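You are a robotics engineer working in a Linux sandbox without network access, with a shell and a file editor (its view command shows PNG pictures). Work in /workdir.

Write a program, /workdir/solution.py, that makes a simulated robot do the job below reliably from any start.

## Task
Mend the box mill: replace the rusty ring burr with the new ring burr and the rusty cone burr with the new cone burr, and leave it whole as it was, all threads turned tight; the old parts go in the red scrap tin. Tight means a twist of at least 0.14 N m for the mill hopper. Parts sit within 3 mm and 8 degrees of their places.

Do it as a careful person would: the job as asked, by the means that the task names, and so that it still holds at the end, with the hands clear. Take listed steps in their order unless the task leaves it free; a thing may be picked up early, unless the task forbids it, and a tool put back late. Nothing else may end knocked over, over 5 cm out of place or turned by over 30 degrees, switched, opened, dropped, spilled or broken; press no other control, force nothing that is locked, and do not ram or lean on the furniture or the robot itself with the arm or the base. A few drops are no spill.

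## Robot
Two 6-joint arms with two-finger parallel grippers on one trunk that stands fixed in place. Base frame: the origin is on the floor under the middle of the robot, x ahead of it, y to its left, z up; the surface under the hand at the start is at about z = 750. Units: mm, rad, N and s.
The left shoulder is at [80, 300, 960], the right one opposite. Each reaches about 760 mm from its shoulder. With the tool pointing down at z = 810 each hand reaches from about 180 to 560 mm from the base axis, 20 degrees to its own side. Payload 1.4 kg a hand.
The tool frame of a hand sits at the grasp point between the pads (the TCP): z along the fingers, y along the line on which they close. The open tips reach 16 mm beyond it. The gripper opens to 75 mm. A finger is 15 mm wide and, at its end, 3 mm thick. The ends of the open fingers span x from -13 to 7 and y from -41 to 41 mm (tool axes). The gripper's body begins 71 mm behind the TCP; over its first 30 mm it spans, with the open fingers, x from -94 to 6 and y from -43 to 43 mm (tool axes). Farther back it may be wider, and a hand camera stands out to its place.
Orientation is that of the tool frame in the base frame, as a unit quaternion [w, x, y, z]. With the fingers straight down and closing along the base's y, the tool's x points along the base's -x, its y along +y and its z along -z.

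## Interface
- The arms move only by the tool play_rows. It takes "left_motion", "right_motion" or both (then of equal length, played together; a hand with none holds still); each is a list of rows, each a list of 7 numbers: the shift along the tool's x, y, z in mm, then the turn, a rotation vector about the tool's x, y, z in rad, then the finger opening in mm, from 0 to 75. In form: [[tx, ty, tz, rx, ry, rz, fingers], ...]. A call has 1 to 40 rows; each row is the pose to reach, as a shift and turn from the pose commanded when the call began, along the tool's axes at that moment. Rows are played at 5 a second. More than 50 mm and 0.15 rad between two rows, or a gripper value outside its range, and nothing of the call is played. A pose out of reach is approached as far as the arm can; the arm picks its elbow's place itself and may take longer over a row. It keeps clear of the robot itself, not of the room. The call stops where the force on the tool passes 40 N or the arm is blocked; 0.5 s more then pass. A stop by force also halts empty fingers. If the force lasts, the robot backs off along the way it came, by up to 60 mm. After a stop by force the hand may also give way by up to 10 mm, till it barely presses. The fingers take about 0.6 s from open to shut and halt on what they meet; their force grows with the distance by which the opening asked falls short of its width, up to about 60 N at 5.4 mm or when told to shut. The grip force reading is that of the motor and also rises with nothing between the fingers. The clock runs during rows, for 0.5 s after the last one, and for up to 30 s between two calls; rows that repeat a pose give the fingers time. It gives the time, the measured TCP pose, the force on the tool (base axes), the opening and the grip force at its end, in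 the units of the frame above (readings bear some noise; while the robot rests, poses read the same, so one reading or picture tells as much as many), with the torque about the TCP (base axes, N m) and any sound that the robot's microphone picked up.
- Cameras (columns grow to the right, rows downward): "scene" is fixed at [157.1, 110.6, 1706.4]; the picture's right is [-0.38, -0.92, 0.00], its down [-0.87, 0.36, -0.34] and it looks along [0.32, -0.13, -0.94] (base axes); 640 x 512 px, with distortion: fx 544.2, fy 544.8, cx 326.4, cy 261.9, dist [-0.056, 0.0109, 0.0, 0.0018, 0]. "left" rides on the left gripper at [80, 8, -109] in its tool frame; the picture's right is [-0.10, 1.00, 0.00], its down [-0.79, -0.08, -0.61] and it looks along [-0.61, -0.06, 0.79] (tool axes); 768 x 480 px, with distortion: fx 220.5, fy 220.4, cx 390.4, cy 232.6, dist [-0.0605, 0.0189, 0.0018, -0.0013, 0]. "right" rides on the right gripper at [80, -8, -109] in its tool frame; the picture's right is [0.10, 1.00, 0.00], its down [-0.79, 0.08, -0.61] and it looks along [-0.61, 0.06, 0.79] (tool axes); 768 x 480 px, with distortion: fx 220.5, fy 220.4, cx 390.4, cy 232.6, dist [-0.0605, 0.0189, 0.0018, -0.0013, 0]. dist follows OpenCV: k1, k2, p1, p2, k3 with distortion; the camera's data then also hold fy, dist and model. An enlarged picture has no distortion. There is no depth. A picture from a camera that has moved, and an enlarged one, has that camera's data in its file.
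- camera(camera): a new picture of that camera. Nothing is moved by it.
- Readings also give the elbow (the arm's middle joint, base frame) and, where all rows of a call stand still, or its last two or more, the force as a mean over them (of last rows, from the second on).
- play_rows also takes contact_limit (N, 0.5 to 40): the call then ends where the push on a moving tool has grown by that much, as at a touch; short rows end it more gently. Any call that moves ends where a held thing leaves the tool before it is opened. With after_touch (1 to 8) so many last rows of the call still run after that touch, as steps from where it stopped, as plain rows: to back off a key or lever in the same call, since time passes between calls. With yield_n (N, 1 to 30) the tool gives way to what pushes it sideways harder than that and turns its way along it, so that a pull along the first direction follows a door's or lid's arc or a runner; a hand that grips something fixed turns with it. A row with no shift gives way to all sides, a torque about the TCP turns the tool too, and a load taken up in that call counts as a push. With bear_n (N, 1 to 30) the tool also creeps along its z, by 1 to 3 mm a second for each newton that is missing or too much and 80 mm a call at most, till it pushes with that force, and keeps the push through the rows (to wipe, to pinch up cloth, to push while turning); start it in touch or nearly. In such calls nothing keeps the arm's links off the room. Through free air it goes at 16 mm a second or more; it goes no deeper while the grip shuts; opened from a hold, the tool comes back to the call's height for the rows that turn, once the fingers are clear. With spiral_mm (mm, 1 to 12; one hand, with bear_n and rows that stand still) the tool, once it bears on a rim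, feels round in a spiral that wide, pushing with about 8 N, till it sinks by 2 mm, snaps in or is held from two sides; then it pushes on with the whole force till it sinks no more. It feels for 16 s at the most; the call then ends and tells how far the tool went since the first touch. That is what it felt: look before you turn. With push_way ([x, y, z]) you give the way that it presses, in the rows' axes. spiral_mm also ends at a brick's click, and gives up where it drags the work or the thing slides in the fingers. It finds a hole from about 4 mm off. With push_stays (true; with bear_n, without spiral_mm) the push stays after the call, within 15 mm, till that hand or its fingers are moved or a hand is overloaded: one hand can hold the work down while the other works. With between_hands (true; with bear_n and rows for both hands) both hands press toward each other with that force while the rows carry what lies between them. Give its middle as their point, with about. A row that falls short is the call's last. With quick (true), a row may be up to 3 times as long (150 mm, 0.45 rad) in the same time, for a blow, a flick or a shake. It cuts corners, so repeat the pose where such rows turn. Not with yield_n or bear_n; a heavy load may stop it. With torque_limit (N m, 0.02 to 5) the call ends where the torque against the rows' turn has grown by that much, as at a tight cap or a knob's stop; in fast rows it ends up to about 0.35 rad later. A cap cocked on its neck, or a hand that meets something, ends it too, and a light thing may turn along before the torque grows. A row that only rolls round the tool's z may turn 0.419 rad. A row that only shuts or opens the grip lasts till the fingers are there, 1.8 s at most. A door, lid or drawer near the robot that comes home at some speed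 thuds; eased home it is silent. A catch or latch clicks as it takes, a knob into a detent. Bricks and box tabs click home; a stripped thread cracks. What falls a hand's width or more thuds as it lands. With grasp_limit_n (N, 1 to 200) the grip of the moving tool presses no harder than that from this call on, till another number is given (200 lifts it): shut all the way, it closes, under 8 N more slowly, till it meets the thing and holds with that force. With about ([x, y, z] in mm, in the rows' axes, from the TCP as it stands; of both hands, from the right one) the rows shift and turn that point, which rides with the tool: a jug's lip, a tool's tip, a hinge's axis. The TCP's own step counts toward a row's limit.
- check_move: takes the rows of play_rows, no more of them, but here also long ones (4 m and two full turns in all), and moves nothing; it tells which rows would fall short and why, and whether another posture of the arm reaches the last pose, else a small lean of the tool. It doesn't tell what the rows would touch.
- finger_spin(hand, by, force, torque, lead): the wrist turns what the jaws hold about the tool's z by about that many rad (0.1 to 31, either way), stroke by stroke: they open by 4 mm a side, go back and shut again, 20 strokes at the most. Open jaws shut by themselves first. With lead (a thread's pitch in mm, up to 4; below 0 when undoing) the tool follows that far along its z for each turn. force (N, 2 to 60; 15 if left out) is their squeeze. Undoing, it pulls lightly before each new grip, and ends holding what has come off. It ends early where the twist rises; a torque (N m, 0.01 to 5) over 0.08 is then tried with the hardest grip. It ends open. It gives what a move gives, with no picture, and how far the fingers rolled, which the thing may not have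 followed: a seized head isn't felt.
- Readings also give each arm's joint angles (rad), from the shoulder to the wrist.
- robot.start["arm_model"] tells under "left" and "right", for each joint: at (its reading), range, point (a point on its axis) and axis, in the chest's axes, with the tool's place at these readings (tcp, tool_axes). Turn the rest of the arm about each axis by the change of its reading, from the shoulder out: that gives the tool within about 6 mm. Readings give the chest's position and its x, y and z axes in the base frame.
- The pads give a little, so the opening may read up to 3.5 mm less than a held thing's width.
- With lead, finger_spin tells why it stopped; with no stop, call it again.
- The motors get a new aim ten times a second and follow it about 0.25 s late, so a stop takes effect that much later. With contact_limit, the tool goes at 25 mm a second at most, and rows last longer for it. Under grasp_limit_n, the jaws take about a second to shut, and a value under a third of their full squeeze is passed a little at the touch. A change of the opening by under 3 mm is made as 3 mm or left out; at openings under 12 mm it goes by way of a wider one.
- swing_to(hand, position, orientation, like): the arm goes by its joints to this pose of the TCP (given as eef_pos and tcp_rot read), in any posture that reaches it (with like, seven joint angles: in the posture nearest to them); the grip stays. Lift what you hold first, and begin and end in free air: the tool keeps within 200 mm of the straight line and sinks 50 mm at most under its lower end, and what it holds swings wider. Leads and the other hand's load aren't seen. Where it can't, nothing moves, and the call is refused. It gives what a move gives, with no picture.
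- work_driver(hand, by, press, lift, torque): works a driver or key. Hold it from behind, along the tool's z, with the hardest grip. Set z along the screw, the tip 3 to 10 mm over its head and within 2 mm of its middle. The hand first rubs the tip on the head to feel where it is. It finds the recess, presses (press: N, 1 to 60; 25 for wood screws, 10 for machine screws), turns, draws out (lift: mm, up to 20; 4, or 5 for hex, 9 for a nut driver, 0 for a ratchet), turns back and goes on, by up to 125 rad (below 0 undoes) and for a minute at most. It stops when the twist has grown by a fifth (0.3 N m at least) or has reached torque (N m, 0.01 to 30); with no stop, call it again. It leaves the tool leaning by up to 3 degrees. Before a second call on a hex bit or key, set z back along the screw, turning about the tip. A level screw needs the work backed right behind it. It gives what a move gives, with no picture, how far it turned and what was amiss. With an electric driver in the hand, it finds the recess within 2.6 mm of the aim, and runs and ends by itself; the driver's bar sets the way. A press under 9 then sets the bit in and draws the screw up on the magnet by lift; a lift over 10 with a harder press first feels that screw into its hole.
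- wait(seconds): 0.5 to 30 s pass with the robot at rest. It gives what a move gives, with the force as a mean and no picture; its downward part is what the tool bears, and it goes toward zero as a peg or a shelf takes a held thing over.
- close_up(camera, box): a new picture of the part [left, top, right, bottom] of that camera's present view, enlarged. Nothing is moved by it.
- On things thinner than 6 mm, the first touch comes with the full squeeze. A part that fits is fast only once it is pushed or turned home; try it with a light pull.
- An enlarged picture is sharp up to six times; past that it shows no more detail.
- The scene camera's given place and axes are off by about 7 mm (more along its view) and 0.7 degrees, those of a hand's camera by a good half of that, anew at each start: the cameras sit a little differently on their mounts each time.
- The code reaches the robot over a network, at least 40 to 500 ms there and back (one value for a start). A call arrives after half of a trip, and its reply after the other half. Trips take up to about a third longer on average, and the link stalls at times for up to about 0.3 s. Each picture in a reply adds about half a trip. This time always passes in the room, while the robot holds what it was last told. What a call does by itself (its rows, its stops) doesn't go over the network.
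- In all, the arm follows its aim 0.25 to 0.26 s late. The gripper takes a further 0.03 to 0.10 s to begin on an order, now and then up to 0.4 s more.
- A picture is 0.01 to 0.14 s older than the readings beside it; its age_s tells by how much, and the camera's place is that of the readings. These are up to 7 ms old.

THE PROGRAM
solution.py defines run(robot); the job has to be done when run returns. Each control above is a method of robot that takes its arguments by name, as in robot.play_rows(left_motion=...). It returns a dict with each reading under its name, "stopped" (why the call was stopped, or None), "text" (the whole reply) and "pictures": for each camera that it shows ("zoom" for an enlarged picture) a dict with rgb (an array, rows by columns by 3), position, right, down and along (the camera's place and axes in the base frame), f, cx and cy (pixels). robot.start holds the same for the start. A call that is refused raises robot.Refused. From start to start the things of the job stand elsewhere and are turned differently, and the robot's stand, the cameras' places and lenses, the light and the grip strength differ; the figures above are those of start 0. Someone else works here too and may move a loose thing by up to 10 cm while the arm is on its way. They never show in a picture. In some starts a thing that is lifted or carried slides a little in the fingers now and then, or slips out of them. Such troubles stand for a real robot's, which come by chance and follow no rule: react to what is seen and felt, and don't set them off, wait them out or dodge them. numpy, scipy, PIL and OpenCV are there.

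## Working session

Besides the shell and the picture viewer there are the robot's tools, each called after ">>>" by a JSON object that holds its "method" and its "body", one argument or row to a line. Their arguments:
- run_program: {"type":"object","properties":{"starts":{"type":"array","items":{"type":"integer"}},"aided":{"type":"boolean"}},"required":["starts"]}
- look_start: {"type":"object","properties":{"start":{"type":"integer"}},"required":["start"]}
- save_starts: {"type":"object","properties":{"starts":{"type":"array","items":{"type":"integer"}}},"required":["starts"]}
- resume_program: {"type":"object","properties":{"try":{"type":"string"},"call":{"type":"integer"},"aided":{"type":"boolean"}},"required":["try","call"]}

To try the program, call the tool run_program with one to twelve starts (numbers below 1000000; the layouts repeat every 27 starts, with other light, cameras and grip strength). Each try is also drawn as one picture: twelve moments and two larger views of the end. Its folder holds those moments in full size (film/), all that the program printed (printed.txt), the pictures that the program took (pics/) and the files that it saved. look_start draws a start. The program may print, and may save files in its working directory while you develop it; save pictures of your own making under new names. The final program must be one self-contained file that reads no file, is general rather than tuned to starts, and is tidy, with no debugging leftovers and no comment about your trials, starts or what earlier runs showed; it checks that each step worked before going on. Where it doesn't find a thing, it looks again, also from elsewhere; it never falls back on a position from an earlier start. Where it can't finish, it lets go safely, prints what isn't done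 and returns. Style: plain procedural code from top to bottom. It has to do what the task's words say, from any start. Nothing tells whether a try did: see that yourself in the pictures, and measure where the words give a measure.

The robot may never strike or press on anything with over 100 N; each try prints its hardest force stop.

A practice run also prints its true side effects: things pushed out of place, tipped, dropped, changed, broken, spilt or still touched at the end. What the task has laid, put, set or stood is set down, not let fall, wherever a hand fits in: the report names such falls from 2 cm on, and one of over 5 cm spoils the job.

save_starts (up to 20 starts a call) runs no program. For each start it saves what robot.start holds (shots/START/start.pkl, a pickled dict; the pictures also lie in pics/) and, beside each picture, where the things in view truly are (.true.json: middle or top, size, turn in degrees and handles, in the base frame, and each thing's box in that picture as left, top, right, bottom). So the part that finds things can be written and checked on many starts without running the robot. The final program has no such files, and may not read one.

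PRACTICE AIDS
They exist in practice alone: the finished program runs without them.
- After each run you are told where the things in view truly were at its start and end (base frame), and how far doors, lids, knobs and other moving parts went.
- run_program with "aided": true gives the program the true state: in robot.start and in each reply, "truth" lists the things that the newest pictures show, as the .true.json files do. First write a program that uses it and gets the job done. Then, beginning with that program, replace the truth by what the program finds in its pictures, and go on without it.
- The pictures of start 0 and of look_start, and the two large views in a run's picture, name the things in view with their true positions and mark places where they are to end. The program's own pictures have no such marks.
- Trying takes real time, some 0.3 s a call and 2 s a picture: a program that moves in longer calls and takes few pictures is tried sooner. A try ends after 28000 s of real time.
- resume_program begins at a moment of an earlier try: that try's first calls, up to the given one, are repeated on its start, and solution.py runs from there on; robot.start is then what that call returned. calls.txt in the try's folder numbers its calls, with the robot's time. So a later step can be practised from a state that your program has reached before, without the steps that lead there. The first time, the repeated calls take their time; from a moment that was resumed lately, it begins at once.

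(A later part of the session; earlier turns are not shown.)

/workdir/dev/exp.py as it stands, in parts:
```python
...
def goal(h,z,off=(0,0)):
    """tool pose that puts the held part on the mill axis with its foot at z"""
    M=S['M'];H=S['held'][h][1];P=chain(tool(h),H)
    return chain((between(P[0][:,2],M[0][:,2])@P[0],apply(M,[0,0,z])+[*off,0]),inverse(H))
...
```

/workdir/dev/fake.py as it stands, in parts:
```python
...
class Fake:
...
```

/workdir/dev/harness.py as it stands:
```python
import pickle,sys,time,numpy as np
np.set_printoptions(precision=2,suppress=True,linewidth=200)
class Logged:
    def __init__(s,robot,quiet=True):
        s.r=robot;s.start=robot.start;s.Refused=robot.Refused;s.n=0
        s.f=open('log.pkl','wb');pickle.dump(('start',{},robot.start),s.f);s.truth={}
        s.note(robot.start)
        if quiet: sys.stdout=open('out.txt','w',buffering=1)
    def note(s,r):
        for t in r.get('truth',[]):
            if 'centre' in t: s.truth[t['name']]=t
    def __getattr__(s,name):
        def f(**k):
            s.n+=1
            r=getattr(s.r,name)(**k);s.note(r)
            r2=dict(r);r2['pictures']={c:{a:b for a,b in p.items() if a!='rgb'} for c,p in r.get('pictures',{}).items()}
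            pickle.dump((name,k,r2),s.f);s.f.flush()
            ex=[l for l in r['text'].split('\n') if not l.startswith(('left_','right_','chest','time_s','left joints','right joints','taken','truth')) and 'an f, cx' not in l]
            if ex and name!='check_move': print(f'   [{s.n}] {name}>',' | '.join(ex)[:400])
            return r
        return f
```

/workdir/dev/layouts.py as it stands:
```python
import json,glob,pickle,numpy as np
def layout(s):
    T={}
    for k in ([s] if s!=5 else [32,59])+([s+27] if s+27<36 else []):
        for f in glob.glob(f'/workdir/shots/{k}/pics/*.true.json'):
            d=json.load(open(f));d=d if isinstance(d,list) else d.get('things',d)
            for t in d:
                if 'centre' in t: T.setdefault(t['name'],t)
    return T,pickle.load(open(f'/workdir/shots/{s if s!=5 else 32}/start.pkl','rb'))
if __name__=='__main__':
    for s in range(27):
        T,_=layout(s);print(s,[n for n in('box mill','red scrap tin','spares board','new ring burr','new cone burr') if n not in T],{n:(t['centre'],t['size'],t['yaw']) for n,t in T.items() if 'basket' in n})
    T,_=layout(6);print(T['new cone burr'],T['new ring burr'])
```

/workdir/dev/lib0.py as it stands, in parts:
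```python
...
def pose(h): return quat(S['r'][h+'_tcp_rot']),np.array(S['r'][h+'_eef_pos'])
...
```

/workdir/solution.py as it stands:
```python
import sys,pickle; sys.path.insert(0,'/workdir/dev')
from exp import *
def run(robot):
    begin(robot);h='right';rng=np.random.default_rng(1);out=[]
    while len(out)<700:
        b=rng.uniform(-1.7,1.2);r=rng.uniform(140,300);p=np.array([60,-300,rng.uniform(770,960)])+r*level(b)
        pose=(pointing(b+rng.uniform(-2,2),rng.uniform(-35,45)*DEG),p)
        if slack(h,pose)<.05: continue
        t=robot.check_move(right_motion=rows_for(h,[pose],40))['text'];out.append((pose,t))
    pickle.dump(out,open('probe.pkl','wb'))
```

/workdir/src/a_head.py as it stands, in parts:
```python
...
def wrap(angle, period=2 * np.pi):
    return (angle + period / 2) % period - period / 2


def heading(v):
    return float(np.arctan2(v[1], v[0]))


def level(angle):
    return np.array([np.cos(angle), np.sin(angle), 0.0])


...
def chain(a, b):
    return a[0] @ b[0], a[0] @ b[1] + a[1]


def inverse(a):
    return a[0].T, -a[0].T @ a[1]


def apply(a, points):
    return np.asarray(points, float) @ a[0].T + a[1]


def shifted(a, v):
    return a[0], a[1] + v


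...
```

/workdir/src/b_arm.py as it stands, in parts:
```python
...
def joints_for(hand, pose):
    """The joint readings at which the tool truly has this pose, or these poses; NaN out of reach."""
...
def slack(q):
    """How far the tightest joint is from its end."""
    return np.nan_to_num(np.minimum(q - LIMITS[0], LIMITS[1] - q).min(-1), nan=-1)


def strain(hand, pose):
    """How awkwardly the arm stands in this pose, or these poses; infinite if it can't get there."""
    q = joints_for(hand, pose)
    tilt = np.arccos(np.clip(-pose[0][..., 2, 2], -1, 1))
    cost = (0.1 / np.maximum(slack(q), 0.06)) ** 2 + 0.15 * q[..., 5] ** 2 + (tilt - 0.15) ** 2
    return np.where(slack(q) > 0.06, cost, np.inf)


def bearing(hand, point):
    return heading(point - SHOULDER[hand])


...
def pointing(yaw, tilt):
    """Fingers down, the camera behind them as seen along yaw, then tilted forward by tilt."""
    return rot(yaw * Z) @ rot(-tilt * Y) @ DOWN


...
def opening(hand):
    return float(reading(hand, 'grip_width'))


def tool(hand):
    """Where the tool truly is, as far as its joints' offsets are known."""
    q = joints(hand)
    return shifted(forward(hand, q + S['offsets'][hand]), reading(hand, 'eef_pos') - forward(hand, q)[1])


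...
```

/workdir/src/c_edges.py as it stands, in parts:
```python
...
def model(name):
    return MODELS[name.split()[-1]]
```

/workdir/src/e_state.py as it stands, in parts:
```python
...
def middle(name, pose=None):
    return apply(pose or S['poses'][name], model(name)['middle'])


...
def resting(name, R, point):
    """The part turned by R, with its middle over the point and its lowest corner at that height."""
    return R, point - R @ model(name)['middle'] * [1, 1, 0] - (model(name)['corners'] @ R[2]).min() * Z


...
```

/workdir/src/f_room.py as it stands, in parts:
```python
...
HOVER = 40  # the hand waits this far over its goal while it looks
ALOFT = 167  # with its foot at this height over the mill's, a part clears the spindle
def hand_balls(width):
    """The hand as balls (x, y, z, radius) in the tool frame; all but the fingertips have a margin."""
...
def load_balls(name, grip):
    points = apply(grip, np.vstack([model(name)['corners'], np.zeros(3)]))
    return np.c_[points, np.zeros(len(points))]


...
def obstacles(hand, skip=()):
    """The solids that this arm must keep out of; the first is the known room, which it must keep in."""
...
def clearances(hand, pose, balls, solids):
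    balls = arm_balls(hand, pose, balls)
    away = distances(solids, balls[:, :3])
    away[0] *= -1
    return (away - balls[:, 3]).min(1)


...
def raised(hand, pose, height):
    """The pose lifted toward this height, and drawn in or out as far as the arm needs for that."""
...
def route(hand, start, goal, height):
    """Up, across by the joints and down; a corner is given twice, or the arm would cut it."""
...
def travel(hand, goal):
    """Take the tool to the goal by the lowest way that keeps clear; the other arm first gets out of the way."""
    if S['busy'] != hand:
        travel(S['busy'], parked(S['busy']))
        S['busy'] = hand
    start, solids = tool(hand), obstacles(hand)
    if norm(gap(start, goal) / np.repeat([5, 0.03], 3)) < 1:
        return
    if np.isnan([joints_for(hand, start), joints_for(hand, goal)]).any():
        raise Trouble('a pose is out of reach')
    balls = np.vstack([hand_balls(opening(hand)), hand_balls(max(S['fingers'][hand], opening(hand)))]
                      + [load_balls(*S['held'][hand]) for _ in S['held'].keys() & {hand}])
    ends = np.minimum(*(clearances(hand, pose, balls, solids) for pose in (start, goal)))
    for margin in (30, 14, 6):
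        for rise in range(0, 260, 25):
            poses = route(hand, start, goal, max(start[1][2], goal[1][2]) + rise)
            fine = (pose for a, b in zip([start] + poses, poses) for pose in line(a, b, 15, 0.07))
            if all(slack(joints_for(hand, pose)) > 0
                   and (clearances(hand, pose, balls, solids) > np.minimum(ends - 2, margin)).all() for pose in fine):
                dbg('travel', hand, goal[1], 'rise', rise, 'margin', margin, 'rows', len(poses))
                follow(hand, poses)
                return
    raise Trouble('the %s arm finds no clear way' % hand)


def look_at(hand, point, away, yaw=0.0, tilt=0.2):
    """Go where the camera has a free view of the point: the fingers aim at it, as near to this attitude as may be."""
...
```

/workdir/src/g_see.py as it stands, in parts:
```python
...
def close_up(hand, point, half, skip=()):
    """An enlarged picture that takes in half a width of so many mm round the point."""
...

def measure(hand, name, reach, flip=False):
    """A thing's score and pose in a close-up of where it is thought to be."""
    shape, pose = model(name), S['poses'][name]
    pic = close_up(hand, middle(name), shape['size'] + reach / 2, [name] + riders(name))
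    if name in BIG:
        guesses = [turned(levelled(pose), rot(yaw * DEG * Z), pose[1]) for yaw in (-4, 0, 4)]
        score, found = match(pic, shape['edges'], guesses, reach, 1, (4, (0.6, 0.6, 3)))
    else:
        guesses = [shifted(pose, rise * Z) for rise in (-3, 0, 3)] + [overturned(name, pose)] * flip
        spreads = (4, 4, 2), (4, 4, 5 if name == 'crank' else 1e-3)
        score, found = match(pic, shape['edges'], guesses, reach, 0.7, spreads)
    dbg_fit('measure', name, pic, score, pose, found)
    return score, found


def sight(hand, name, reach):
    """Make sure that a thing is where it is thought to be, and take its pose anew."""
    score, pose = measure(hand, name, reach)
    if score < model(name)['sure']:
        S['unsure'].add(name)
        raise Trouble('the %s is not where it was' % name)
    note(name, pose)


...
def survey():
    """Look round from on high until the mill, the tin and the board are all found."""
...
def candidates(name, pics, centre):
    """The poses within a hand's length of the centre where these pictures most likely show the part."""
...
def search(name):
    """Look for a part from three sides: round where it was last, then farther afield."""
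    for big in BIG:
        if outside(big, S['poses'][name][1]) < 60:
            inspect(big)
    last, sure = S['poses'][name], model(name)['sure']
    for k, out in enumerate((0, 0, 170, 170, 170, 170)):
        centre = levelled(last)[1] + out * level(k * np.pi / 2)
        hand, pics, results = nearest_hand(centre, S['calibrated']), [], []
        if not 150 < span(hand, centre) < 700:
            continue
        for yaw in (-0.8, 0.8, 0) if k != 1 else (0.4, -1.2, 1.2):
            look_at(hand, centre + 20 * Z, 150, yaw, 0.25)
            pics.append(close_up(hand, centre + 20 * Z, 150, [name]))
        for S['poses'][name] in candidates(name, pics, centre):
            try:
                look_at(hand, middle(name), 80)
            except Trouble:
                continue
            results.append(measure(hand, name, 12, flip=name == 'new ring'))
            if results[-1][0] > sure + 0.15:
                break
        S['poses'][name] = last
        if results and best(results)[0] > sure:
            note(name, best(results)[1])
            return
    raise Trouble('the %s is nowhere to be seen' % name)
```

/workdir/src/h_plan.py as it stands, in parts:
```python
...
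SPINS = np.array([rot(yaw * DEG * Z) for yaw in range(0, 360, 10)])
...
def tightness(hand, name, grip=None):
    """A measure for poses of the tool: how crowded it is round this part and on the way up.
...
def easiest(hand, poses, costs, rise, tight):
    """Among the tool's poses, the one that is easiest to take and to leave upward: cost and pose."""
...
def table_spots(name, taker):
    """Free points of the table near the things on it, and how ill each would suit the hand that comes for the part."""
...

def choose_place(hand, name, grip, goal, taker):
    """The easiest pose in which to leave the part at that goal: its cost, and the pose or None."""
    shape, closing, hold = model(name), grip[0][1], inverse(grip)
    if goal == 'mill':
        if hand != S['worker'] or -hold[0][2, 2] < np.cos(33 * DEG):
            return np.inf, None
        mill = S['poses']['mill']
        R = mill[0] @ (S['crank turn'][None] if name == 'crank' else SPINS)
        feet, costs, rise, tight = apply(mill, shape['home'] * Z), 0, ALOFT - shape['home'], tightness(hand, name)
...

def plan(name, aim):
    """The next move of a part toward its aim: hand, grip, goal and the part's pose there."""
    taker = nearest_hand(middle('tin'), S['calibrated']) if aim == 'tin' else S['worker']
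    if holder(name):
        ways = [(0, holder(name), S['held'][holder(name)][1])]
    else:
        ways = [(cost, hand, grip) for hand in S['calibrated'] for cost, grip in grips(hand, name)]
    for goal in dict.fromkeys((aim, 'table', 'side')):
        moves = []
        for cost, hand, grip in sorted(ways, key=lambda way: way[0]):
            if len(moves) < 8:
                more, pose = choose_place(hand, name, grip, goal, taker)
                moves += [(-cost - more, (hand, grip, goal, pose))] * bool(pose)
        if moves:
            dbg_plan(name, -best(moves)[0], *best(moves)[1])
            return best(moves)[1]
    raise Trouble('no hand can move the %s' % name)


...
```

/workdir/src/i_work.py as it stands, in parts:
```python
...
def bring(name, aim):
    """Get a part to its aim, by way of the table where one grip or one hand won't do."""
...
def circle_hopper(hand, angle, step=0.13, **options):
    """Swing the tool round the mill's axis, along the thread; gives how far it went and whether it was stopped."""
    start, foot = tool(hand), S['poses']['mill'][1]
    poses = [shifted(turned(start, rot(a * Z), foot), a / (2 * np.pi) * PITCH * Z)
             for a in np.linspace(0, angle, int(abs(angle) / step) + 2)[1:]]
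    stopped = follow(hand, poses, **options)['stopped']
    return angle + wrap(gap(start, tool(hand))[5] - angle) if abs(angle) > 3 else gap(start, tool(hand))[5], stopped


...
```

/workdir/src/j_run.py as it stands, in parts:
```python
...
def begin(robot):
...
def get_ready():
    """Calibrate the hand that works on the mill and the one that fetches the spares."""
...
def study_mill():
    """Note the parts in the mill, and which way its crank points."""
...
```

```bash
cd /workdir; export OMP_NUM_THREADS=1; grep -E "PLAN|Trouble|travel" /tmp/fake_8.txt | sed -n '8,22p' | cut -c1-220; echo; grep -E "PLAN|left new" /tmp/fake_18.txt | head -12| cut -c1-220; grep -E "PLAN new cone" /tmp/fake_{6,11,13,14,15,16,20,23}.txt | awk 'NR%2==1' | grep -v "> mill" | cut -c11-230
```

```text
[13] travel right [ 510.33 -260.76  920.81] rise 0 margin 30 rows 16
[15] travel right [452.15 -68.83 985.49] rise 0 margin 30 rows 11
[18] travel right [ 279.73 -370.31  914.81] rise 0 margin 30 rows 16
[20] travel right [ 293.49 -346.76  915.34] rise 0 margin 30 rows 10
[22] travel right [ 277.26 -397.47  915.34] rise 0 margin 30 rows 16
[24] travel right [ 274.65 -368.69  915.34] rise 0 margin 30 rows 10
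[26] travel right [ 369.88 -400.11  849.57] rise 0 margin 30 rows 8
[28] PLAN new ring right -> table 4.06 slant 70 | from [ 396. -407.  780.] tilt 22 q [1.19 1.27 1.71 0.12] | to [ 356. -144.  779.] tilt 52 q [ 2.72 -0.77  1.14 -0.36] lean 18
[28] travel right [ 398.   -400.3   819.21] rise 0 margin 30 rows 9
[34] PLAN new ring right -> table 2.39 slant 70 | from [ 396. -407.  820.] tilt 22 q [1.16 1.37 1.71 0.12] | to [ 356. -144.  779.] tilt 52 q [ 2.72 -0.77  1.14 -0.36] lean 18
Trouble: the right arm finds no clear way
[35] PLAN new ring right -> table 2.39 slant 70 | from [ 386. -404.  860.] tilt 22 q [1.18 1.45 1.71 0.12] | to [ 356. -144.  779.] tilt 52 q [ 2.72 -0.77  1.14 -0.36] lean 18
Trouble: the right arm finds no clear way
[36] PLAN new ring right -> table 2.39 slant 70 | from [ 348. -392.  900.] tilt 22 q [1.38 1.46 1.71 0.12] | to [ 356. -144.  779.] tilt 52 q [ 2.72 -0.77  1.14 -0.36] lean 18
Trouble: the right arm finds no clear way

[40] PLAN new ring right -> table 1.23 slant 10 | from [ 506. -149.  793.] tilt 10 q [ 1.19  0.84  1.57 -0.02] | to [280.  18. 777.] tilt 10 q [ 1.77  0.55  1.5  -0.41] lean 0
[46] PLAN new ring right -> table 0.84 slant 10 | from [ 506. -149.  833.] tilt 10 q [ 1.11  0.96  1.57 -0.02] | to [280.  18. 777.] tilt 10 q [ 1.77  0.55  1.5  -0.41] lean 0
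[53]     left new ring middle [280.  20. 760.] lean 0 F None w 62.0
[63] PLAN new cone left -> side 5.69 slant 105 | from [ 423. -101.  773.] tilt 13 q [ 1.08  0.8   1.7  -1.67] | to [294. 125. 773.] tilt 9 q [ 1.87  0.77  1.58 -0.04] lean 96
[71] PLAN new cone left -> side 1.69 slant 105 | from [ 423. -101.  813.] tilt 13 q [ 1.03  0.91  1.7  -1.67] | to [294. 125. 773.] tilt 9 q [ 1.87  0.77  1.58 -0.04] lean 96
[78]     left new cone middle [300.  120.  759.7] lean 96 F None w 36.0
[78] PLAN new cone left -> side 2.65 slant 95 | from [292. 127. 773.] tilt 1 q [ 2.08  0.53  1.57 -0.05] | to [294. 125. 778.] tilt 9 q [ 1.86  0.78  1.58 -0.04] lean 86
[84] PLAN new cone left -> side 1.52 slant 95 | from [292. 127. 813.] tilt 1 q [ 2.03  0.68  1.57 -0.05] | to [294. 125. 778.] tilt 9 q [ 1.86  0.78  1.58 -0.04] lean 86
[91]     left new cone middle [300.  120.  759.7] lean 96 F None w 36.0
[91] PLAN new cone left -> side 2.65 slant 95 | from [292. 127. 773.] tilt 1 q [ 2.08  0.53  1.57 -0.05] | to [294. 125. 778.] tilt 9 q [ 1.86  0.78  1.58 -0.04] lean 86
[97] PLAN new cone left -> side 1.52 slant 95 | from [292. 127. 813.] tilt 1 q [ 2.03  0.68  1.57 -0.05] | to [294. 125. 778.] tilt 9 q [ 1.86  0.78  1.58 -0.04] lean 86
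[104]     left new cone middle [300.  120.  759.7] lean 96 F None w 36.0
6.txt:[63] PLAN new cone right -> side 6.31 slant 115 | from [ 571. -105.  773.] tilt 19 q [ 0.82  0.82  1.57 -0.  ] | to [ 354. -135.  774.] tilt 9 q [ 2.04  0.63  1.43 -1.88] lean 106
6.txt:[76] PLAN new cone left -> table 3.28 slant 55 | from [ 345. -127.  770.] tilt 41 q [ 1.76 -0.09  1.79  0.25] | to [339. 252. 789.] tilt 45 q [ 1.99  0.81  2.25 -0.93] lean 10
11.txt:[63] PLAN new cone right -> side 6.93 slant 120 | from [571. -40. 772.] tilt 24 q [0.76 0.75 1.57 0.  ] | to [ 355. -116.  774.] tilt 14 q [ 1.96  0.7   1.34 -1.89] lean 106
11.txt:[76] PLAN new cone left -> table 3.15 slant 55 | from [ 345. -107.  770.] tilt 41 q [ 1.86 -0.14  1.77  0.24] | to [377. 252. 789.] tilt 45 q [ 2.02  0.63  2.32 -1.2 ] lean 10
13.txt:[63] PLAN new cone right -> side 5.87 slant 95 | from [ 485. -300.  773.] tilt 1 q [1.2  0.98 1.57 0.  ] | to [ 358. -192.  774.] tilt 11 q [2.3  0.36 1.38 1.87] lean 106
13.txt:[76] PLAN new cone right -> table 3.85 slant 55 | from [ 357. -199.  770.] tilt 41 q [ 2.37  0.14  0.88 -1.23] | to [265. -87. 789.] tilt 45 q [2.03 0.71 0.85 1.06] lean 10
14.txt:[63] PLAN new cone right -> side 5.91 slant 95 | from [ 417. -185.  773.] tilt 1 q [1.56 0.8  1.57 0.  ] | to [ 358. -192.  774.] tilt 11 q [2.3  0.36 1.38 1.87] lean 106
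14.txt:[76] PLAN new cone right -> table 3.64 slant 55 | from [ 357. -199.  770.] tilt 41 q [ 2.37  0.14  0.88 -1.23] | to [345. -27. 789.] tilt 45 q [1.52 0.93 0.83 1.16] lean 10
15.txt:[64] PLAN new cone right -> side 6.08 slant 110 | from [508. -42. 773.] tilt 14 q [0.93 0.86 1.57 0.  ] | to [332. -96. 774.] tilt 4 q [ 2.07  0.59  1.51 -1.88] lean 106
15.txt:[77] PLAN new cone right -> table 4.44 slant 70 | from [326. -92. 772.] tilt 26 q [ 2.18  0.36  2.03 -1.62] | to [395.  54. 788.] tilt 52 q [ 2.12 -0.51  1.51 -0.05] lean 18
16.txt:[63] PLAN new cone right -> side 5.94 slant 100 | from [ 420. -275.  773.] tilt 4 q [ 1.76  0.63  1.57 -0.  ] | to [ 340. -151.  774.] tilt 6 q [2.26 0.43 1.47 1.87] lean 106
16.txt:[76] PLAN new cone right -> table 3.73 slant 65 | from [ 340. -157.  771.] tilt 31 q [2.34 0.22 1.03 1.65] | to [297. 113. 789.] tilt 47 q [ 2.08 -0.34  1.42 -0.15] lean 18
20.txt:[63] PLAN new cone right -> side 6.36 slant 115 | from [570. -92. 773.] tilt 19 q [0.77 0.84 1.57 0.  ] | to [ 354. -135.  774.] tilt 9 q [ 2.04  0.63  1.43 -1.88] lean 106
20.txt:[76] PLAN new cone left -> table 3.19 slant 55 | from [ 345. -127.  770.] tilt 41 q [ 1.76 -0.09  1.79  0.25] | to [359. 268. 789.] tilt 45 q [2.18 0.5  0.81 1.26] lean 10
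23.txt:[63] PLAN new cone right -> side 6.55 slant 115 | from [ 605. -210.  773.] tilt 19 q [0.74 0.86 1.57 0.  ] | to [ 374. -115.  774.] tilt 9 q [ 1.91  0.69  1.43 -1.87] lean 106
23.txt:[76] PLAN new cone left -> table 3.25 slant 50 | from [ 364. -107.  769.] tilt 46 q [ 1.9  -0.29  1.77  0.2 ] | to [339. 193. 790.] tilt 40 q [ 1.81  0.95  2.13 -0.85] lean 10
```

```bash
cd /workdir; export OMP_NUM_THREADS=1; cat > /tmp/t1.py <<'E'
import sys; sys.path.insert(0,'/workdir/dev')
from fake import *
r=Fake(8); begin(r); survey(); get_ready(); study_mill()
old=core.travel
def tr(hand,goal):
    try: old(hand,goal)
    except Trouble:
        start,solids=tool(hand),obstacles(hand);balls=np.vstack([hand_balls(opening(hand)),load_balls(*S['held'][hand])])
        print('ends',[clearances(hand,p,balls,solids).round() for p in (start,goal)])
        for rise in (0,50,100,150,200,250):
            poses=route(hand,start,goal,max(start[1][2],goal[1][2])+rise)
            C=np.array([clearances(hand,p,balls,solids) for p in poses]);k=np.unravel_index(C.argmin(),C.shape)
            print(rise,len(poses),'min',C.min().round(),k,poses[k[0]][1],'slack',min(slack(joints_for(hand,p)) for p in poses), raised(hand,start,start[1][2]+rise)[1],raised(hand,goal,start[1][2]+rise)[1])
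        raise
core.travel=tr
bring('new ring','table')
E
python3 /tmp/t1.py 2>&1| grep -A8 ends
```

```text
ends [array([ 18.,  40., 159., 604., 145., 571., 164., 266., 288.,  59.,  94.,  50., 142.,  50.,  24., 281., 167., 223., 271., 290., 283., 263.]), array([265.,  40.,  56., 427.,  15., 366.,  64.,  99., 121.,  70., 206.,  70.,  70., 103.,  49., 115.,  60.,  59., 104., 107., 117.,  96.])]
0 18 min -1.0 (np.int64(8), np.int64(1)) [ 429.1  -279.37  785.58] slack 0.1633720551395168 [ 395.89 -406.8   820.42] [ 356.42 -144.26  820.42]
50 20 min 3.0 (np.int64(18), np.int64(4)) [ 356.42 -144.26  844.83] slack 0.08738820912978262 [ 376.83 -400.74  870.42] [ 356.42 -144.26  870.42]
100 25 min 3.0 (np.int64(23), np.int64(4)) [ 356.42 -144.26  844.54] slack 0.0786084663155735 [ 319.65 -382.56  920.42] [ 356.42 -144.26  920.42]
150 29 min 3.0 (np.int64(27), np.int64(4)) [ 356.42 -144.26  844.44] slack 0.06553338032975287 [ 262.48 -364.38  948.99] [ 356.42 -144.26  970.42]
200 29 min 4.0 (np.int64(27), np.int64(4)) [ 356.42 -144.26  847.98] slack 0.06424053062018653 [ 300.59 -376.5   934.7 ] [ 356.42 -144.26 1020.42]
250 30 min 4.0 (np.int64(28), np.int64(4)) [ 356.42 -144.26  847.15] slack 0.07249966087742932 [ 310.12 -379.53  927.56] [ 356.42 -144.26 1070.42]
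Traceback (most recent call last):
  File "/tmp/t1.py", line 16, in <module>
```

```bash
cd /workdir; export OMP_NUM_THREADS=1; python3 - <<'E'
p='src/f_room.py';s=open(p).read()
s=s.replace("for margin in (30, 14, 6):","for margin in (30, 14, 6, 1):")
open(p,'w').write(s)
p='src/h_plan.py';s=open(p).read()
a=s.index('def choose_place');b=s.index('def plan(')
s=s[:a]+'''def from_the_top(name, R):
    """The tool's pose, as seen from the foot of a lying part, in which it can take the part to stand it up."""
    height, depth = model(name)['holds'][0]
    turn = pointing(heading(-R[:, 2]), 35 * DEG)
    return turn, height * R[:, 2] - depth * turn[:, 2]


def ways_to_rest(hand, name, grip, goal):
    """The attitudes in which this grip can set the part down: (cost, pose over the origin).
    A part may be let go of a little askew, as it then rocks to its rest."""
    tilts = {'tin': model(name)['tilts'], 'table': (0,), 'side': model(name)['tilts'][1:2]}[goal]
    leans = (0, -10, 10, -18, 18) if name != 'crank' else (0,)
    ways = [(6 * (off * DEG) ** 2, spin @ rot((tilt + off) * DEG * grip[0][1]))
            for tilt in {*tilts, *np.negative(tilts)} for off in leans for spin in SPINS]
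    if goal == 'tin':
        across = level(bearing(hand, middle('tin')) + np.pi / 2)
        ways += [(6 * tip ** 2, rot(-tip * across) @ R) for cost, R in ways if not cost for tip in (0.2, 0.4, 0.6)]
    return [(cost, resting(name, R, np.zeros(3))) for cost, R in ways if R[2] @ grip[0][2] < -0.5]


def choose_place(hand, name, grip, goal, taker):
    """The easiest pose in which to leave the part at that goal: its cost, and the pose or None."""
    shape, hold, tight = model(name), inverse(grip), tightness(hand, name, None if goal == 'mill' else grip)
    if goal == 'mill':
        if hand != S['worker'] or -hold[0][2, 2] < np.cos(33 * DEG):
            return np.inf, None
        mill = S['poses']['mill']
        R = mill[0] @ (S['crank turn'][None] if name == 'crank' else SPINS)
        feet, costs, rise = apply(mill, shape['home'] * Z), 0, ALOFT - shape['home']
    else:
        ways = ways_to_rest(hand, name, grip, goal)
        if goal == 'tin':
            points = apply(S['poses']['tin'], [[x, y, 4] for x in range(-44, 45, 11) for y in range(-30, 31, 10)])
            costs = np.zeros(len(points))
        else:
            points, costs = table_spots(name, taker if goal == 'table' else hand)
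        if not ways or not len(points):
            return np.inf, None
        R = np.array([pose[0] for _, pose in ways])[:, None]
        feet = np.array([pose[1] for _, pose in ways])[:, None] + points
        costs, rise = np.array([cost for cost, _ in ways])[:, None] + costs, HOVER
    if goal == 'side':
        turns, shifts = (np.array(column)[:, None] for column in zip(*(from_the_top(name, pose[0]) for _, pose in ways)))
        costs = costs + strain(hand, (turns, feet + shifts))

    def trouble(pose):
        part = chain(pose, grip)
        return tight(pose) + (tightness_after(shifted(from_the_top(name, part[0]), part[1])) if goal == 'side' else 0)

    tightness_after = tightness(hand, name)
    cost, choice = easiest(hand, (R @ hold[0], feet + R @ hold[1]), costs, rise, trouble)
    return cost, choice and chain(choice, grip)


'''+s[b:]
open(p,'w').write(s)
E
(python3 dev/fake.py p 8 18 6 11 13 > /tmp/a.txt &  python3 dev/fake.py p 14 15 16 20 22 23 > /tmp/b.txt; wait); cat /tmp/a.txt /tmp/b.txt | grep -E "####|Troub|side|tilt [3-6]. " | cut -c1-220
```

```text
##### 8 calls 258 pics 88 t 470 cpu 21 {} plans 18
   [28] PLAN new ring right -> table 4.06 slant 70 | from [ 396. -407.  780.] tilt 22 q [1.19 1.27 1.71 0.12] | to [ 356. -144.  779.] tilt 52 q [ 2.72 -0.77  1.14 -0.36] lean 18
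   [34] PLAN new ring right -> table 2.39 slant 70 | from [ 396. -407.  820.] tilt 22 q [1.16 1.37 1.71 0.12] | to [ 356. -144.  779.] tilt 52 q [ 2.72 -0.77  1.14 -0.36] lean 18
##### 18 calls 300 pics 98 t 544 cpu 40 {} plans 22
   [63] PLAN new cone left -> side 7.19 slant 105 | from [ 423. -101.  773.] tilt 13 q [ 1.08  0.8   1.7  -1.67] | to [278. 105. 777.] tilt 19 q [ 1.71  0.96  1.69 -0.36] lean 86
   [71] PLAN new cone left -> side 3.2 slant 105 | from [ 423. -101.  813.] tilt 13 q [ 1.03  0.91  1.7  -1.67] | to [278. 105. 777.] tilt 19 q [ 1.71  0.96  1.69 -0.36] lean 86
   [78] PLAN new cone left -> table 4.86 slant 65 | from [274. 116. 771.] tilt 31 q [ 2.62 -0.16  1.27 -0.54] | to [260. 148. 789.] tilt 47 q [ 2.67 -0.04  0.75  1.58] lean 18
   [84] PLAN new cone left -> table 3.35 slant 65 | from [274. 116. 811.] tilt 31 q [ 2.57  0.07  1.27 -0.54] | to [260. 148. 789.] tilt 47 q [ 2.67 -0.04  0.75  1.58] lean 18
##### 6 calls 299 pics 98 t 541 cpu 35 {'basket': 76} plans 22
   [63] PLAN new cone right -> side 6.35 slant 115 | from [ 571. -105.  773.] tilt 19 q [ 0.82  0.82  1.57 -0.  ] | to [ 355. -134.  774.] tilt 9 q [ 2.03  0.61  1.42 -1.71] lean 106
   [69] PLAN new cone right -> side 5.26 slant 115 | from [ 571. -105.  813.] tilt 19 q [ 0.74  0.94  1.57 -0.  ] | to [ 355. -134.  774.] tilt 9 q [ 2.03  0.61  1.42 -1.71] lean 106
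   [76] PLAN new cone left -> table 3.24 slant 55 | from [ 347. -125.  770.] tilt 41 q [ 1.79 -0.13  1.65  0.09] | to [339. 252. 789.] tilt 45 q [ 1.99  0.81  2.25 -0.93] lean 10
   [85] PLAN new cone left -> table 1.9 slant 55 | from [ 347. -125.  810.] tilt 41 q [ 1.77 -0.01  1.65  0.09] | to [339. 252. 789.] tilt 45 q [ 1.99  0.81  2.25 -0.93] lean 10
##### 11 calls 299 pics 98 t 540 cpu 34 {'basket': 78} plans 23
   [63] PLAN new cone right -> side 6.8 slant 120 | from [571. -40. 772.] tilt 24 q [0.76 0.75 1.57 0.  ] | to [ 343. -105.  774.] tilt 14 q [2.   0.62 1.81 1.64] lean 106
   [69] PLAN new cone right -> side 5.34 slant 120 | from [571. -40. 812.] tilt 24 q [0.66 0.88 1.57 0.  ] | to [ 343. -105.  774.] tilt 14 q [2.   0.62 1.81 1.64] lean 106
   [76] PLAN new cone right -> table 3.57 slant 70 | from [ 348. -114.  772.] tilt 26 q [1.91 0.64 1.13 1.27] | to [397. 252. 788.] tilt 52 q [ 1.11  0.01  1.38 -0.15] lean 18
   [82] PLAN new cone right -> table 2.04 slant 70 | from [ 348. -114.  812.] tilt 26 q [1.89 0.77 1.13 1.27] | to [397. 252. 788.] tilt 52 q [ 1.11  0.01  1.38 -0.15] lean 18
   Trouble: the right arm finds no clear way
##### 13 calls 298 pics 98 t 530 cpu 35 {'basket': 147} plans 22
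   [63] PLAN new cone right -> side 4.16 slant 95 | from [ 485. -300.  773.] tilt 1 q [1.2  0.98 1.57 0.  ] | to [ 361. -168.  778.] tilt 9 q [2.08 0.61 1.72 1.76] lean 86
   [69] PLAN new cone right -> side 2.79 slant 95 | from [ 485. -300.  813.] tilt 1 q [1.15 1.09 1.57 0.  ] | to [ 361. -168.  778.] tilt 9 q [2.08 0.61 1.72 1.76] lean 86
   [76] PLAN new cone right -> table 3.94 slant 60 | from [ 363. -178.  770.] tilt 36 q [2.06 0.52 0.95 1.32] | to [298.  71. 788.] tilt 50 q [ 2.24 -0.44  1.19 -0.34] lean 10
   [82] PLAN new cone right -> table 1.96 slant 60 | from [ 363. -178.  810.] tilt 36 q [2.05 0.65 0.95 1.32] | to [298.  71. 788.] tilt 50 q [ 2.24 -0.44  1.19 -0.34] lean 10
##### 14 calls 314 pics 100 t 566 cpu 35 {'basket': 89} plans 22
   [63] PLAN new cone right -> side 4.02 slant 100 | from [ 416. -185.  773.] tilt 4 q [1.69 0.67 1.57 0.  ] | to [356. -95. 778.] tilt 14 q [ 1.91  0.68  1.33 -1.66] lean 86
   [69] PLAN new cone right -> side 2.74 slant 100 | from [ 416. -185.  813.] tilt 4 q [1.65 0.79 1.57 0.  ] | to [356. -95. 778.] tilt 14 q [ 1.91  0.68  1.33 -1.66] lean 86
   [76] PLAN new cone left -> table 3.06 slant 55 | from [347. -85. 770.] tilt 41 q [ 1.97 -0.22  1.62  0.05] | to [361. 208. 789.] tilt 45 q [1.97 0.72 0.84 1.11] lean 10
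   [85] PLAN new cone left -> table 1.74 slant 55 | from [347. -85. 810.] tilt 41 q [ 1.94 -0.09  1.62  0.05] | to [361. 208. 789.] tilt 45 q [1.97 0.72 0.84 1.11] lean 10
   [177] PLAN rusty ring left -> tin 2.48 slant 30 | from [507. 205. 861.] tilt 30 q [ 1.74  0.39  1.55 -0.03] | to [565.  -5. 780.] tilt 30 q [0.87 0.59 1.58 0.02] lean 0
   [183] PLAN rusty ring left -> tin 1.41 slant 30 | from [507. 205. 943.] tilt 30 q [ 1.52  0.69  1.55 -0.03] | to [565.  -5. 780.] tilt 30 q [0.87 0.59 1.58 0.02] lean 0
##### 15 calls 300 pics 98 t 542 cpu 32 {} plans 22
   [40] PLAN new ring right -> table 2.0 slant 30 | from [ 496. -225.  787.] tilt 11 q [1.57 0.7  1.39 1.44] | to [298.  35. 776.] tilt 30 q [ 2.07  0.03  1.42 -0.26] lean 0
   [46] PLAN new ring right -> table 0.98 slant 30 | from [ 496. -225.  827.] tilt 11 q [1.53 0.82 1.39 1.44] | to [298.  35. 776.] tilt 30 q [ 2.07  0.03  1.42 -0.26] lean 0
   [64] PLAN new cone right -> side 6.26 slant 110 | from [508. -42. 773.] tilt 14 q [0.93 0.86 1.57 0.  ] | to [ 363. -128.  774.] tilt 4 q [2.   0.6  1.64 1.64] lean 106
   [70] PLAN new cone right -> side 5.16 slant 110 | from [508. -42. 813.] tilt 14 q [0.85 0.98 1.57 0.  ] | to [ 363. -128.  774.] tilt 4 q [2.   0.6  1.64 1.64] lean 106
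   [77] PLAN new cone right -> table 3.52 slant 60 | from [ 366. -137.  770.] tilt 36 q [1.91 0.62 0.96 1.27] | to [394.  53. 788.] tilt 50 q [ 2.09 -0.44  1.51 -0.05] lean 10
   [83] PLAN new cone right -> table 1.81 slant 60 | from [ 366. -137.  810.] tilt 36 q [1.9  0.74 0.96 1.27] | to [394.  53. 788.] tilt 50 q [ 2.09 -0.44  1.51 -0.05] lean 10
   [154] PLAN rusty cone left -> tin 2.62 slant 20 | from [439. 194. 876.] tilt 20 q [1.8  0.62 1.59 0.06] | to [596.  97. 795.] tilt 30 q [0.91 0.68 1.85 0.52] lean 10
   [160] PLAN rusty cone left -> tin 1.04 slant 20 | from [439. 194. 958.] tilt 20 q [1.55 0.93 1.59 0.06] | to [596.  97. 795.] tilt 30 q [0.91 0.68 1.85 0.52] lean 10
##### 16 calls 298 pics 98 t 530 cpu 32 {'basket': 111} plans 22
   [63] PLAN new cone right -> side 4.12 slant 100 | from [ 420. -275.  773.] tilt 4 q [ 1.76  0.63  1.57 -0.  ] | to [343. -86. 778.] tilt 14 q [1.93 0.67 1.81 1.69] lean 86
   [69] PLAN new cone right -> side 2.81 slant 100 | from [ 420. -275.  813.] tilt 4 q [ 1.72  0.76  1.57 -0.  ] | to [343. -86. 778.] tilt 14 q [1.93 0.67 1.81 1.69] lean 86
   [76] PLAN new cone right -> table 3.71 slant 70 | from [348. -94. 772.] tilt 26 q [1.89 0.63 1.12 1.33] | to [297. 112. 788.] tilt 52 q [ 2.16 -0.52  1.4  -0.14] lean 18
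   [82] PLAN new cone right -> table 2.16 slant 70 | from [348. -94. 812.] tilt 26 q [1.87 0.75 1.12 1.33] | to [297. 112. 788.] tilt 52 q [ 2.16 -0.52  1.4  -0.14] lean 18
   [166] PLAN rusty ring left -> tin 2.99 slant 25 | from [450. 184. 862.] tilt 25 q [ 1.88  0.45  1.57 -0.01] | to [550. -58. 783.] tilt 35 q [0.77 0.6  1.85 0.42] lean 10
   [172] PLAN rusty ring left -> tin 1.94 slant 25 | from [450. 184. 944.] tilt 25 q [ 1.65  0.76  1.57 -0.01] | to [550. -58. 783.] tilt 35 q [0.77 0.6  1.85 0.42] lean 10
##### 20 calls 300 pics 98 t 549 cpu 28 {'basket': 75} plans 22
   [63] PLAN new cone right -> side 6.37 slant 115 | from [570. -92. 773.] tilt 19 q [0.77 0.84 1.57 0.  ] | to [ 355. -114.  774.] tilt 9 q [ 1.98  0.62  1.42 -1.66] lean 106
   [69] PLAN new cone right -> side 5.22 slant 115 | from [570. -92. 813.] tilt 19 q [0.67 0.97 1.57 0.  ] | to [ 355. -114.  774.] tilt 9 q [ 1.98  0.62  1.42 -1.66] lean 106
   [76] PLAN new cone left -> table 3.12 slant 55 | from [ 347. -105.  770.] tilt 41 q [ 1.88 -0.18  1.63  0.07] | to [359. 268. 789.] tilt 45 q [2.18 0.5  0.81 1.26] lean 10
   [85] PLAN new cone left -> table 1.81 slant 55 | from [ 347. -105.  810.] tilt 41 q [ 1.86 -0.05  1.63  0.07] | to [359. 268. 789.] tilt 45 q [2.18 0.5  0.81 1.26] lean 10
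##### 22 calls 299 pics 98 t 544 cpu 35 {'basket': 41} plans 22
   [40] PLAN new ring right -> side 3.61 slant 90 | from [ 447. -345.  781.] tilt 10 q [ 1.48  0.85  1.4  -0.07] | to [ 420. -392.  781.] tilt 0 q [ 1.9   0.65  1.57 -1.7 ] lean 90
   [46] PLAN new ring right -> side 2.27 slant 90 | from [ 447. -345.  821.] tilt 10 q [ 1.43  0.97  1.4  -0.07] | to [ 420. -392.  781.] tilt nan q [ 1.9   0.65  1.57 -1.7 ] lean 90
   [53] PLAN new ring right -> table 2.8 slant 60 | from [ 420. -388.  780.] tilt 30 q [ 1.91  0.57  2.09 -1.46] | to [317. 154. 777.] tilt 50 q [ 1.91 -0.39  1.58  0.01] lean 10
   [59] PLAN new ring right -> table 1.9 slant 60 | from [ 420. -388.  820.] tilt 30 q [ 1.89  0.69  2.09 -1.46] | to [317. 154. 777.] tilt 50 q [ 1.91 -0.39  1.58  0.01] lean 10
##### 23 calls 299 pics 98 t 538 cpu 29 {'basket': 78} plans 22
   [63] PLAN new cone right -> side 6.43 slant 120 | from [ 604. -210.  772.] tilt 24 q [1.02 0.62 1.57 0.  ] | to [ 382. -126.  774.] tilt 14 q [1.87 0.69 1.81 1.71] lean 106
   [69] PLAN new cone right -> side 5.31 slant 120 | from [ 604. -210.  812.] tilt 24 q [0.96 0.74 1.57 0.  ] | to [ 382. -126.  774.] tilt 14 q [1.87 0.69 1.81 1.71] lean 106
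   [76] PLAN new cone right -> table 3.3 slant 60 | from [ 386. -137.  770.] tilt 36 q [1.8  0.69 0.96 1.26] | to [378. 131. 788.] tilt 50 q [ 1.74 -0.18  1.15 -0.38] lean 10
   [82] PLAN new cone right -> table 1.56 slant 60 | from [ 386. -137.  810.] tilt 36 q [1.79 0.8  0.96 1.26] | to [378. 131. 788.] tilt 50 q [ 1.74 -0.18  1.15 -0.38] lean 10
   [167] PLAN rusty ring left -> tin 2.77 slant 35 | from [454. 259. 861.] tilt 35 q [2.14 0.16 1.58 0.01] | to [627.  63. 780.] tilt 35 q [0.83 0.51 1.6  0.04] lean 0
   [173] PLAN rusty ring left -> tin 1.64 slant 35 | from [454. 259. 943.] tilt 35 q [1.93 0.49 1.58 0.01] | to [627.  63. 780.] tilt 35 q [0.83 0.51 1.6  0.04] lean 0/workdir/dev/core.py:32: RuntimeWarning: invalid value encountered in arccos
  f=lambda T:'%s tilt %.0f q %s'%(np.round(T[1]),np.arccos(-T[0][2,2])/DEG,np.round(joints_for(hand,T)[2:],2))
```

```bash
cd /workdir; export OMP_NUM_THREADS=1; python3 - <<'E'
p='src/i_work.py';s=open(p).read()
s=s.replace("return angle + wrap(gap(start, tool(hand))[5] - angle) if abs(angle) > 3 else gap(start, tool(hand))[5], stopped","return angle / 2 + wrap(gap(start, tool(hand))[5] - angle / 2), stopped")
open(p,'w').write(s)
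p='src/g_see.py';s=open(p).read()
s=s.replace("""        for S['poses'][name] in candidates(name, pics, centre):
            try:
                look_at(hand, middle(name), 80)
            except Trouble:
                continue
            results.append(measure(hand, name, 12, flip=name == 'new ring'))
            if results[-1][0] > sure + 0.15:
                break
        S['poses'][name] = last
""","""        for guess in candidates(name, pics, centre):
            try:
                look_at(hand, middle(name, guess), 80)
            except Trouble:
                continue
            results.append(measure(hand, name, guess, 12, flip=name == 'new ring'))
            if results[-1][0] > sure + 0.15:
                break
""")
s=s.replace('''def measure(hand, name, reach, flip=False):
    """A thing's score and pose in a close-up of where it is thought to be."""
    shape, pose = model(name), S['poses'][name]
    pic = close_up(hand, middle(name), shape['size']''','''def measure(hand, name, pose, reach, flip=False):
    """A thing's score and pose in a close-up of where it is thought to be."""
    shape = model(name)
    pic = close_up(hand, middle(name, pose), shape['size']''')
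s=s.replace("score, pose = measure(hand, name, reach)","score, pose = measure(hand, name, S['poses'][name], reach)")
open(p,'w').write(s)
p='dev/core.py';s=open(p).read()
s=s.replace("np.arccos(-T[0][2,2])/DEG","np.arccos(min(1,-T[0][2,2]))/DEG")
open(p,'w').write(s)
open('solution.py','w').write("""import sys; sys.path.insert(0,'/workdir/dev')
import core
from harness import Logged
def run(robot): core.run(Logged(robot))
""")
E
python3 dev/fake.py q 0
```

```text
##### 0 calls 284 pics 94 t 508 cpu 32 {'basket': 127} plans 20
```

>>> {"method": "run_program", "body": {
  "starts": [0,6,2],
  "aided": true
}}

```text
start 0: the program crashed; ended at 72 s after 40 calls; force stops 0; side effects: none; picture: runs/023_start0/film.png
truly, at the start (base frame, mm): box mill middle [465.0, 223.0, 826.0], turned -122.0 degrees; new ring burr middle [485.0, -137.0, 776.0], turned 26.0 degrees; new cone burr middle [478.0, -212.0, 783.0], turned -171.0 degrees; mill hopper middle [465.0, 223.0, 860.0], turned -122.0 degrees; mill crank middle [447.0, 194.0, 906.0], turned -122.0 degrees; rusty ring burr middle [465.0, 223.0, 845.0], turned -122.0 degrees; rusty cone burr middle [465.0, 223.0, 852.0], turned -122.0 degrees; red scrap tin top [550.0, 15.0, 754.0], turned 44.0 degrees; spares board middle [488.0, -200.0, 758.0], turned -90.0 degrees; red scrap tin middle [550.0, 15.0, 764.0], turned 44.0 degrees; shallow washing basket middle [410.0, 690.0, 772.0], turned 0.0 degrees; blue gym shorts middle [420.0, 698.0, 785.0], its own corners (two of the hem, then the upper outer ends) [[451.0, 741.0, 755.0], [353.0, 721.0, 755.0], [354.0, 759.0, 774.0], [430.0, 808.0, 756.0]], the middle of its top edge [334.0, 696.0, 807.0], 21% lying open
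truly, at the end (base frame, mm): box mill middle [465.0, 223.0, 826.0], turned -122.0 degrees; new ring burr middle [485.0, -137.0, 776.0], turned 26.0 degrees; new cone burr middle [478.0, -212.0, 783.0], turned -171.0 degrees; mill hopper middle [465.0, 223.0, 860.0], turned -122.0 degrees; mill crank middle [447.0, 194.0, 906.0], turned -122.0 degrees; rusty ring burr middle [465.0, 223.0, 845.0], turned -122.0 degrees; rusty cone burr middle [465.0, 223.0, 852.0], turned -122.0 degrees; red scrap tin top [550.0, 15.0, 754.0], turned 44.0 degrees; spares board middle [488.0, -200.0, 758.0], turned -90.0 degrees; red scrap tin middle [550.0, 15.0, 764.0], turned 44.0 degrees; blue gym shorts middle [420.0, 698.0, 785.0], its own corners (two of the hem, then the upper outer ends) [[451.0, 741.0, 755.0], [353.0, 721.0, 755.0], [354.0, 759.0, 774.0], [430.0, 808.0, 756.0]], the middle of its top edge [334.0, 696.0, 807.0], 21% lying open; shallow washing basket middle [410.0, 690.0, 772.0], turned 0.0 degrees; box mill leaflet middle [810.0, 0.0, 883.0], turned -90.0 degrees
Traceback (most recent call last):
  File "solution.py", line 4, in run
    def run(robot): core.run(Logged(robot))
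                    ~~~~~~~~^^^^^^^^^^^^^^^
  File "/workdir/src/j_run.py", line 110, in run
    if not persist(*step):
           ~~~~~~~^^^^^^^
  File "/workdir/src/j_run.py", line 73, in persist
    step(*arguments)
    ~~~~^^^^^^^^^^^^
  File "/workdir/src/i_work.py", line 139, in bring
    search(name)
    ~~~~~~^^^^^^
  File "/workdir/src/g_see.py", line 268, in search
    for guess in candidates(name, pics, centre):
                 ~~~~~~~~~~^^^^^^^^^^^^^^^^^^^^
  File "/workdir/src/g_see.py", line 237, in candidates
    slid = [(score, pose) for score, pose in seek(pics, edges, [pose for tile in tiles for pose in rests(name, tile)], 24, 1.2)
                                                                                                   ~~~~~^^^^^^^^^^^^
  File "/workdir/src/g_see.py", line 221, in rests
    floors = [model(big)['top'][2] for big in BIG if beyond[big] < 20] + [0] * (min(beyond.values()) > -15)
                                                                         ~~~~^~~~~~~~~~~~~~~~~~~~~~~~~~~~~~
TypeError: can't multiply sequence by non-int of type 'numpy.bool'

start 6: the program ran to its end; ended at 115 s after 60 calls; force stops 0; side effects: none; picture: runs/023_start6/film.png
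truly, at the start (base frame, mm): box mill middle [456.0, 351.0, 826.0], turned -76.0 degrees; new ring burr middle [447.0, -158.0, 776.0], turned -126.0 degrees; new cone burr middle [566.0, -107.0, 759.0], turned 107.0 degrees; mill hopper middle [456.0, 351.0, 860.0], turned -76.0 degrees; mill crank middle [465.0, 317.0, 906.0], turned -76.0 degrees; rusty ring burr middle [456.0, 351.0, 845.0], turned -76.0 degrees; rusty cone burr middle [456.0, 351.0, 852.0], turned -76.0 degrees; red scrap tin top [482.0, 36.0, 754.0], turned 113.0 degrees; spares board middle [488.0, -150.0, 758.0], turned -90.0 degrees; shallow washing basket middle [410.0, 740.0, 772.0], turned 0.0 degrees; blue gym shorts middle [420.0, 748.0, 785.0], its own corners (two of the hem, then the upper outer ends) [[451.0, 791.0, 755.0], [353.0, 771.0, 755.0], [354.0, 809.0, 774.0], [430.0, 858.0, 756.0]], the middle of its top edge [334.0, 746.0, 807.0], 21% lying open; red scrap tin middle [482.0, 36.0, 764.0], turned 113.0 degrees
truly, at the end (base frame, mm): box mill middle [456.0, 351.0, 826.0], turned -76.0 degrees; new ring burr middle [447.0, -158.0, 776.0], turned -126.0 degrees; new cone burr middle [566.0, -107.0, 759.0], turned 107.0 degrees; mill hopper middle [456.0, 351.0, 860.0], turned -76.0 degrees; mill crank middle [465.0, 317.0, 906.0], turned -76.0 degrees; rusty ring burr middle [456.0, 351.0, 845.0], turned -76.0 degrees; rusty cone burr middle [456.0, 351.0, 852.0], turned -76.0 degrees; red scrap tin top [482.0, 36.0, 754.0], turned 113.0 degrees; blue gym shorts middle [420.0, 748.0, 785.0], its own corners (two of the hem, then the upper outer ends) [[451.0, 791.0, 755.0], [353.0, 771.0, 755.0], [354.0, 809.0, 774.0], [430.0, 858.0, 756.0]], the middle of its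 top edge [334.0, 746.0, 807.0], 21% lying open; shallow washing basket middle [410.0, 740.0, 772.0], turned 0.0 degrees; spares board middle [488.0, -150.0, 758.0], turned -90.0 degrees

start 2: the program ran to its end; ended at 136 s after 59 calls; force stops 0; side effects: none; picture: runs/023_start2/film.png
truly, at the start (base frame, mm): box mill middle [522.0, 373.0, 826.0], turned -119.0 degrees; new ring burr middle [481.0, -149.0, 770.0], turned -141.0 degrees; new cone burr middle [555.0, -71.0, 783.0], turned -87.0 degrees; mill hopper middle [522.0, 373.0, 860.0], turned -119.0 degrees; mill crank middle [506.0, 343.0, 906.0], turned -119.0 degrees; rusty ring burr middle [522.0, 373.0, 845.0], turned -119.0 degrees; rusty cone burr middle [522.0, 373.0, 852.0], turned -119.0 degrees; red scrap tin top [521.0, 126.0, 754.0], turned -41.0 degrees; spares board middle [538.0, -100.0, 758.0], turned -90.0 degrees; shallow washing basket middle [460.0, 790.0, 772.0], turned 0.0 degrees; blue gym shorts middle [470.0, 798.0, 785.0], its own corners (two of the hem, then the upper outer ends) [[501.0, 841.0, 755.0], [403.0, 821.0, 755.0], [404.0, 859.0, 774.0], [480.0, 908.0, 756.0]], the middle of its top edge [384.0, 796.0, 807.0], 21% lying open
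truly, at the end (base frame, mm): box mill middle [522.0, 373.0, 826.0], turned -119.0 degrees; new ring burr middle [481.0, -149.0, 770.0], turned -141.0 degrees; new cone burr middle [555.0, -71.0, 783.0], turned -87.0 degrees; mill hopper middle [522.0, 373.0, 860.0], turned -119.0 degrees; mill crank middle [506.0, 343.0, 906.0], turned -119.0 degrees; rusty ring burr middle [522.0, 373.0, 845.0], turned -119.0 degrees; rusty cone burr middle [522.0, 373.0, 852.0], turned -119.0 degrees; red scrap tin top [521.0, 126.0, 754.0], turned -41.0 degrees; red scrap tin middle [521.0, 126.0, 764.0], turned -41.0 degrees
```

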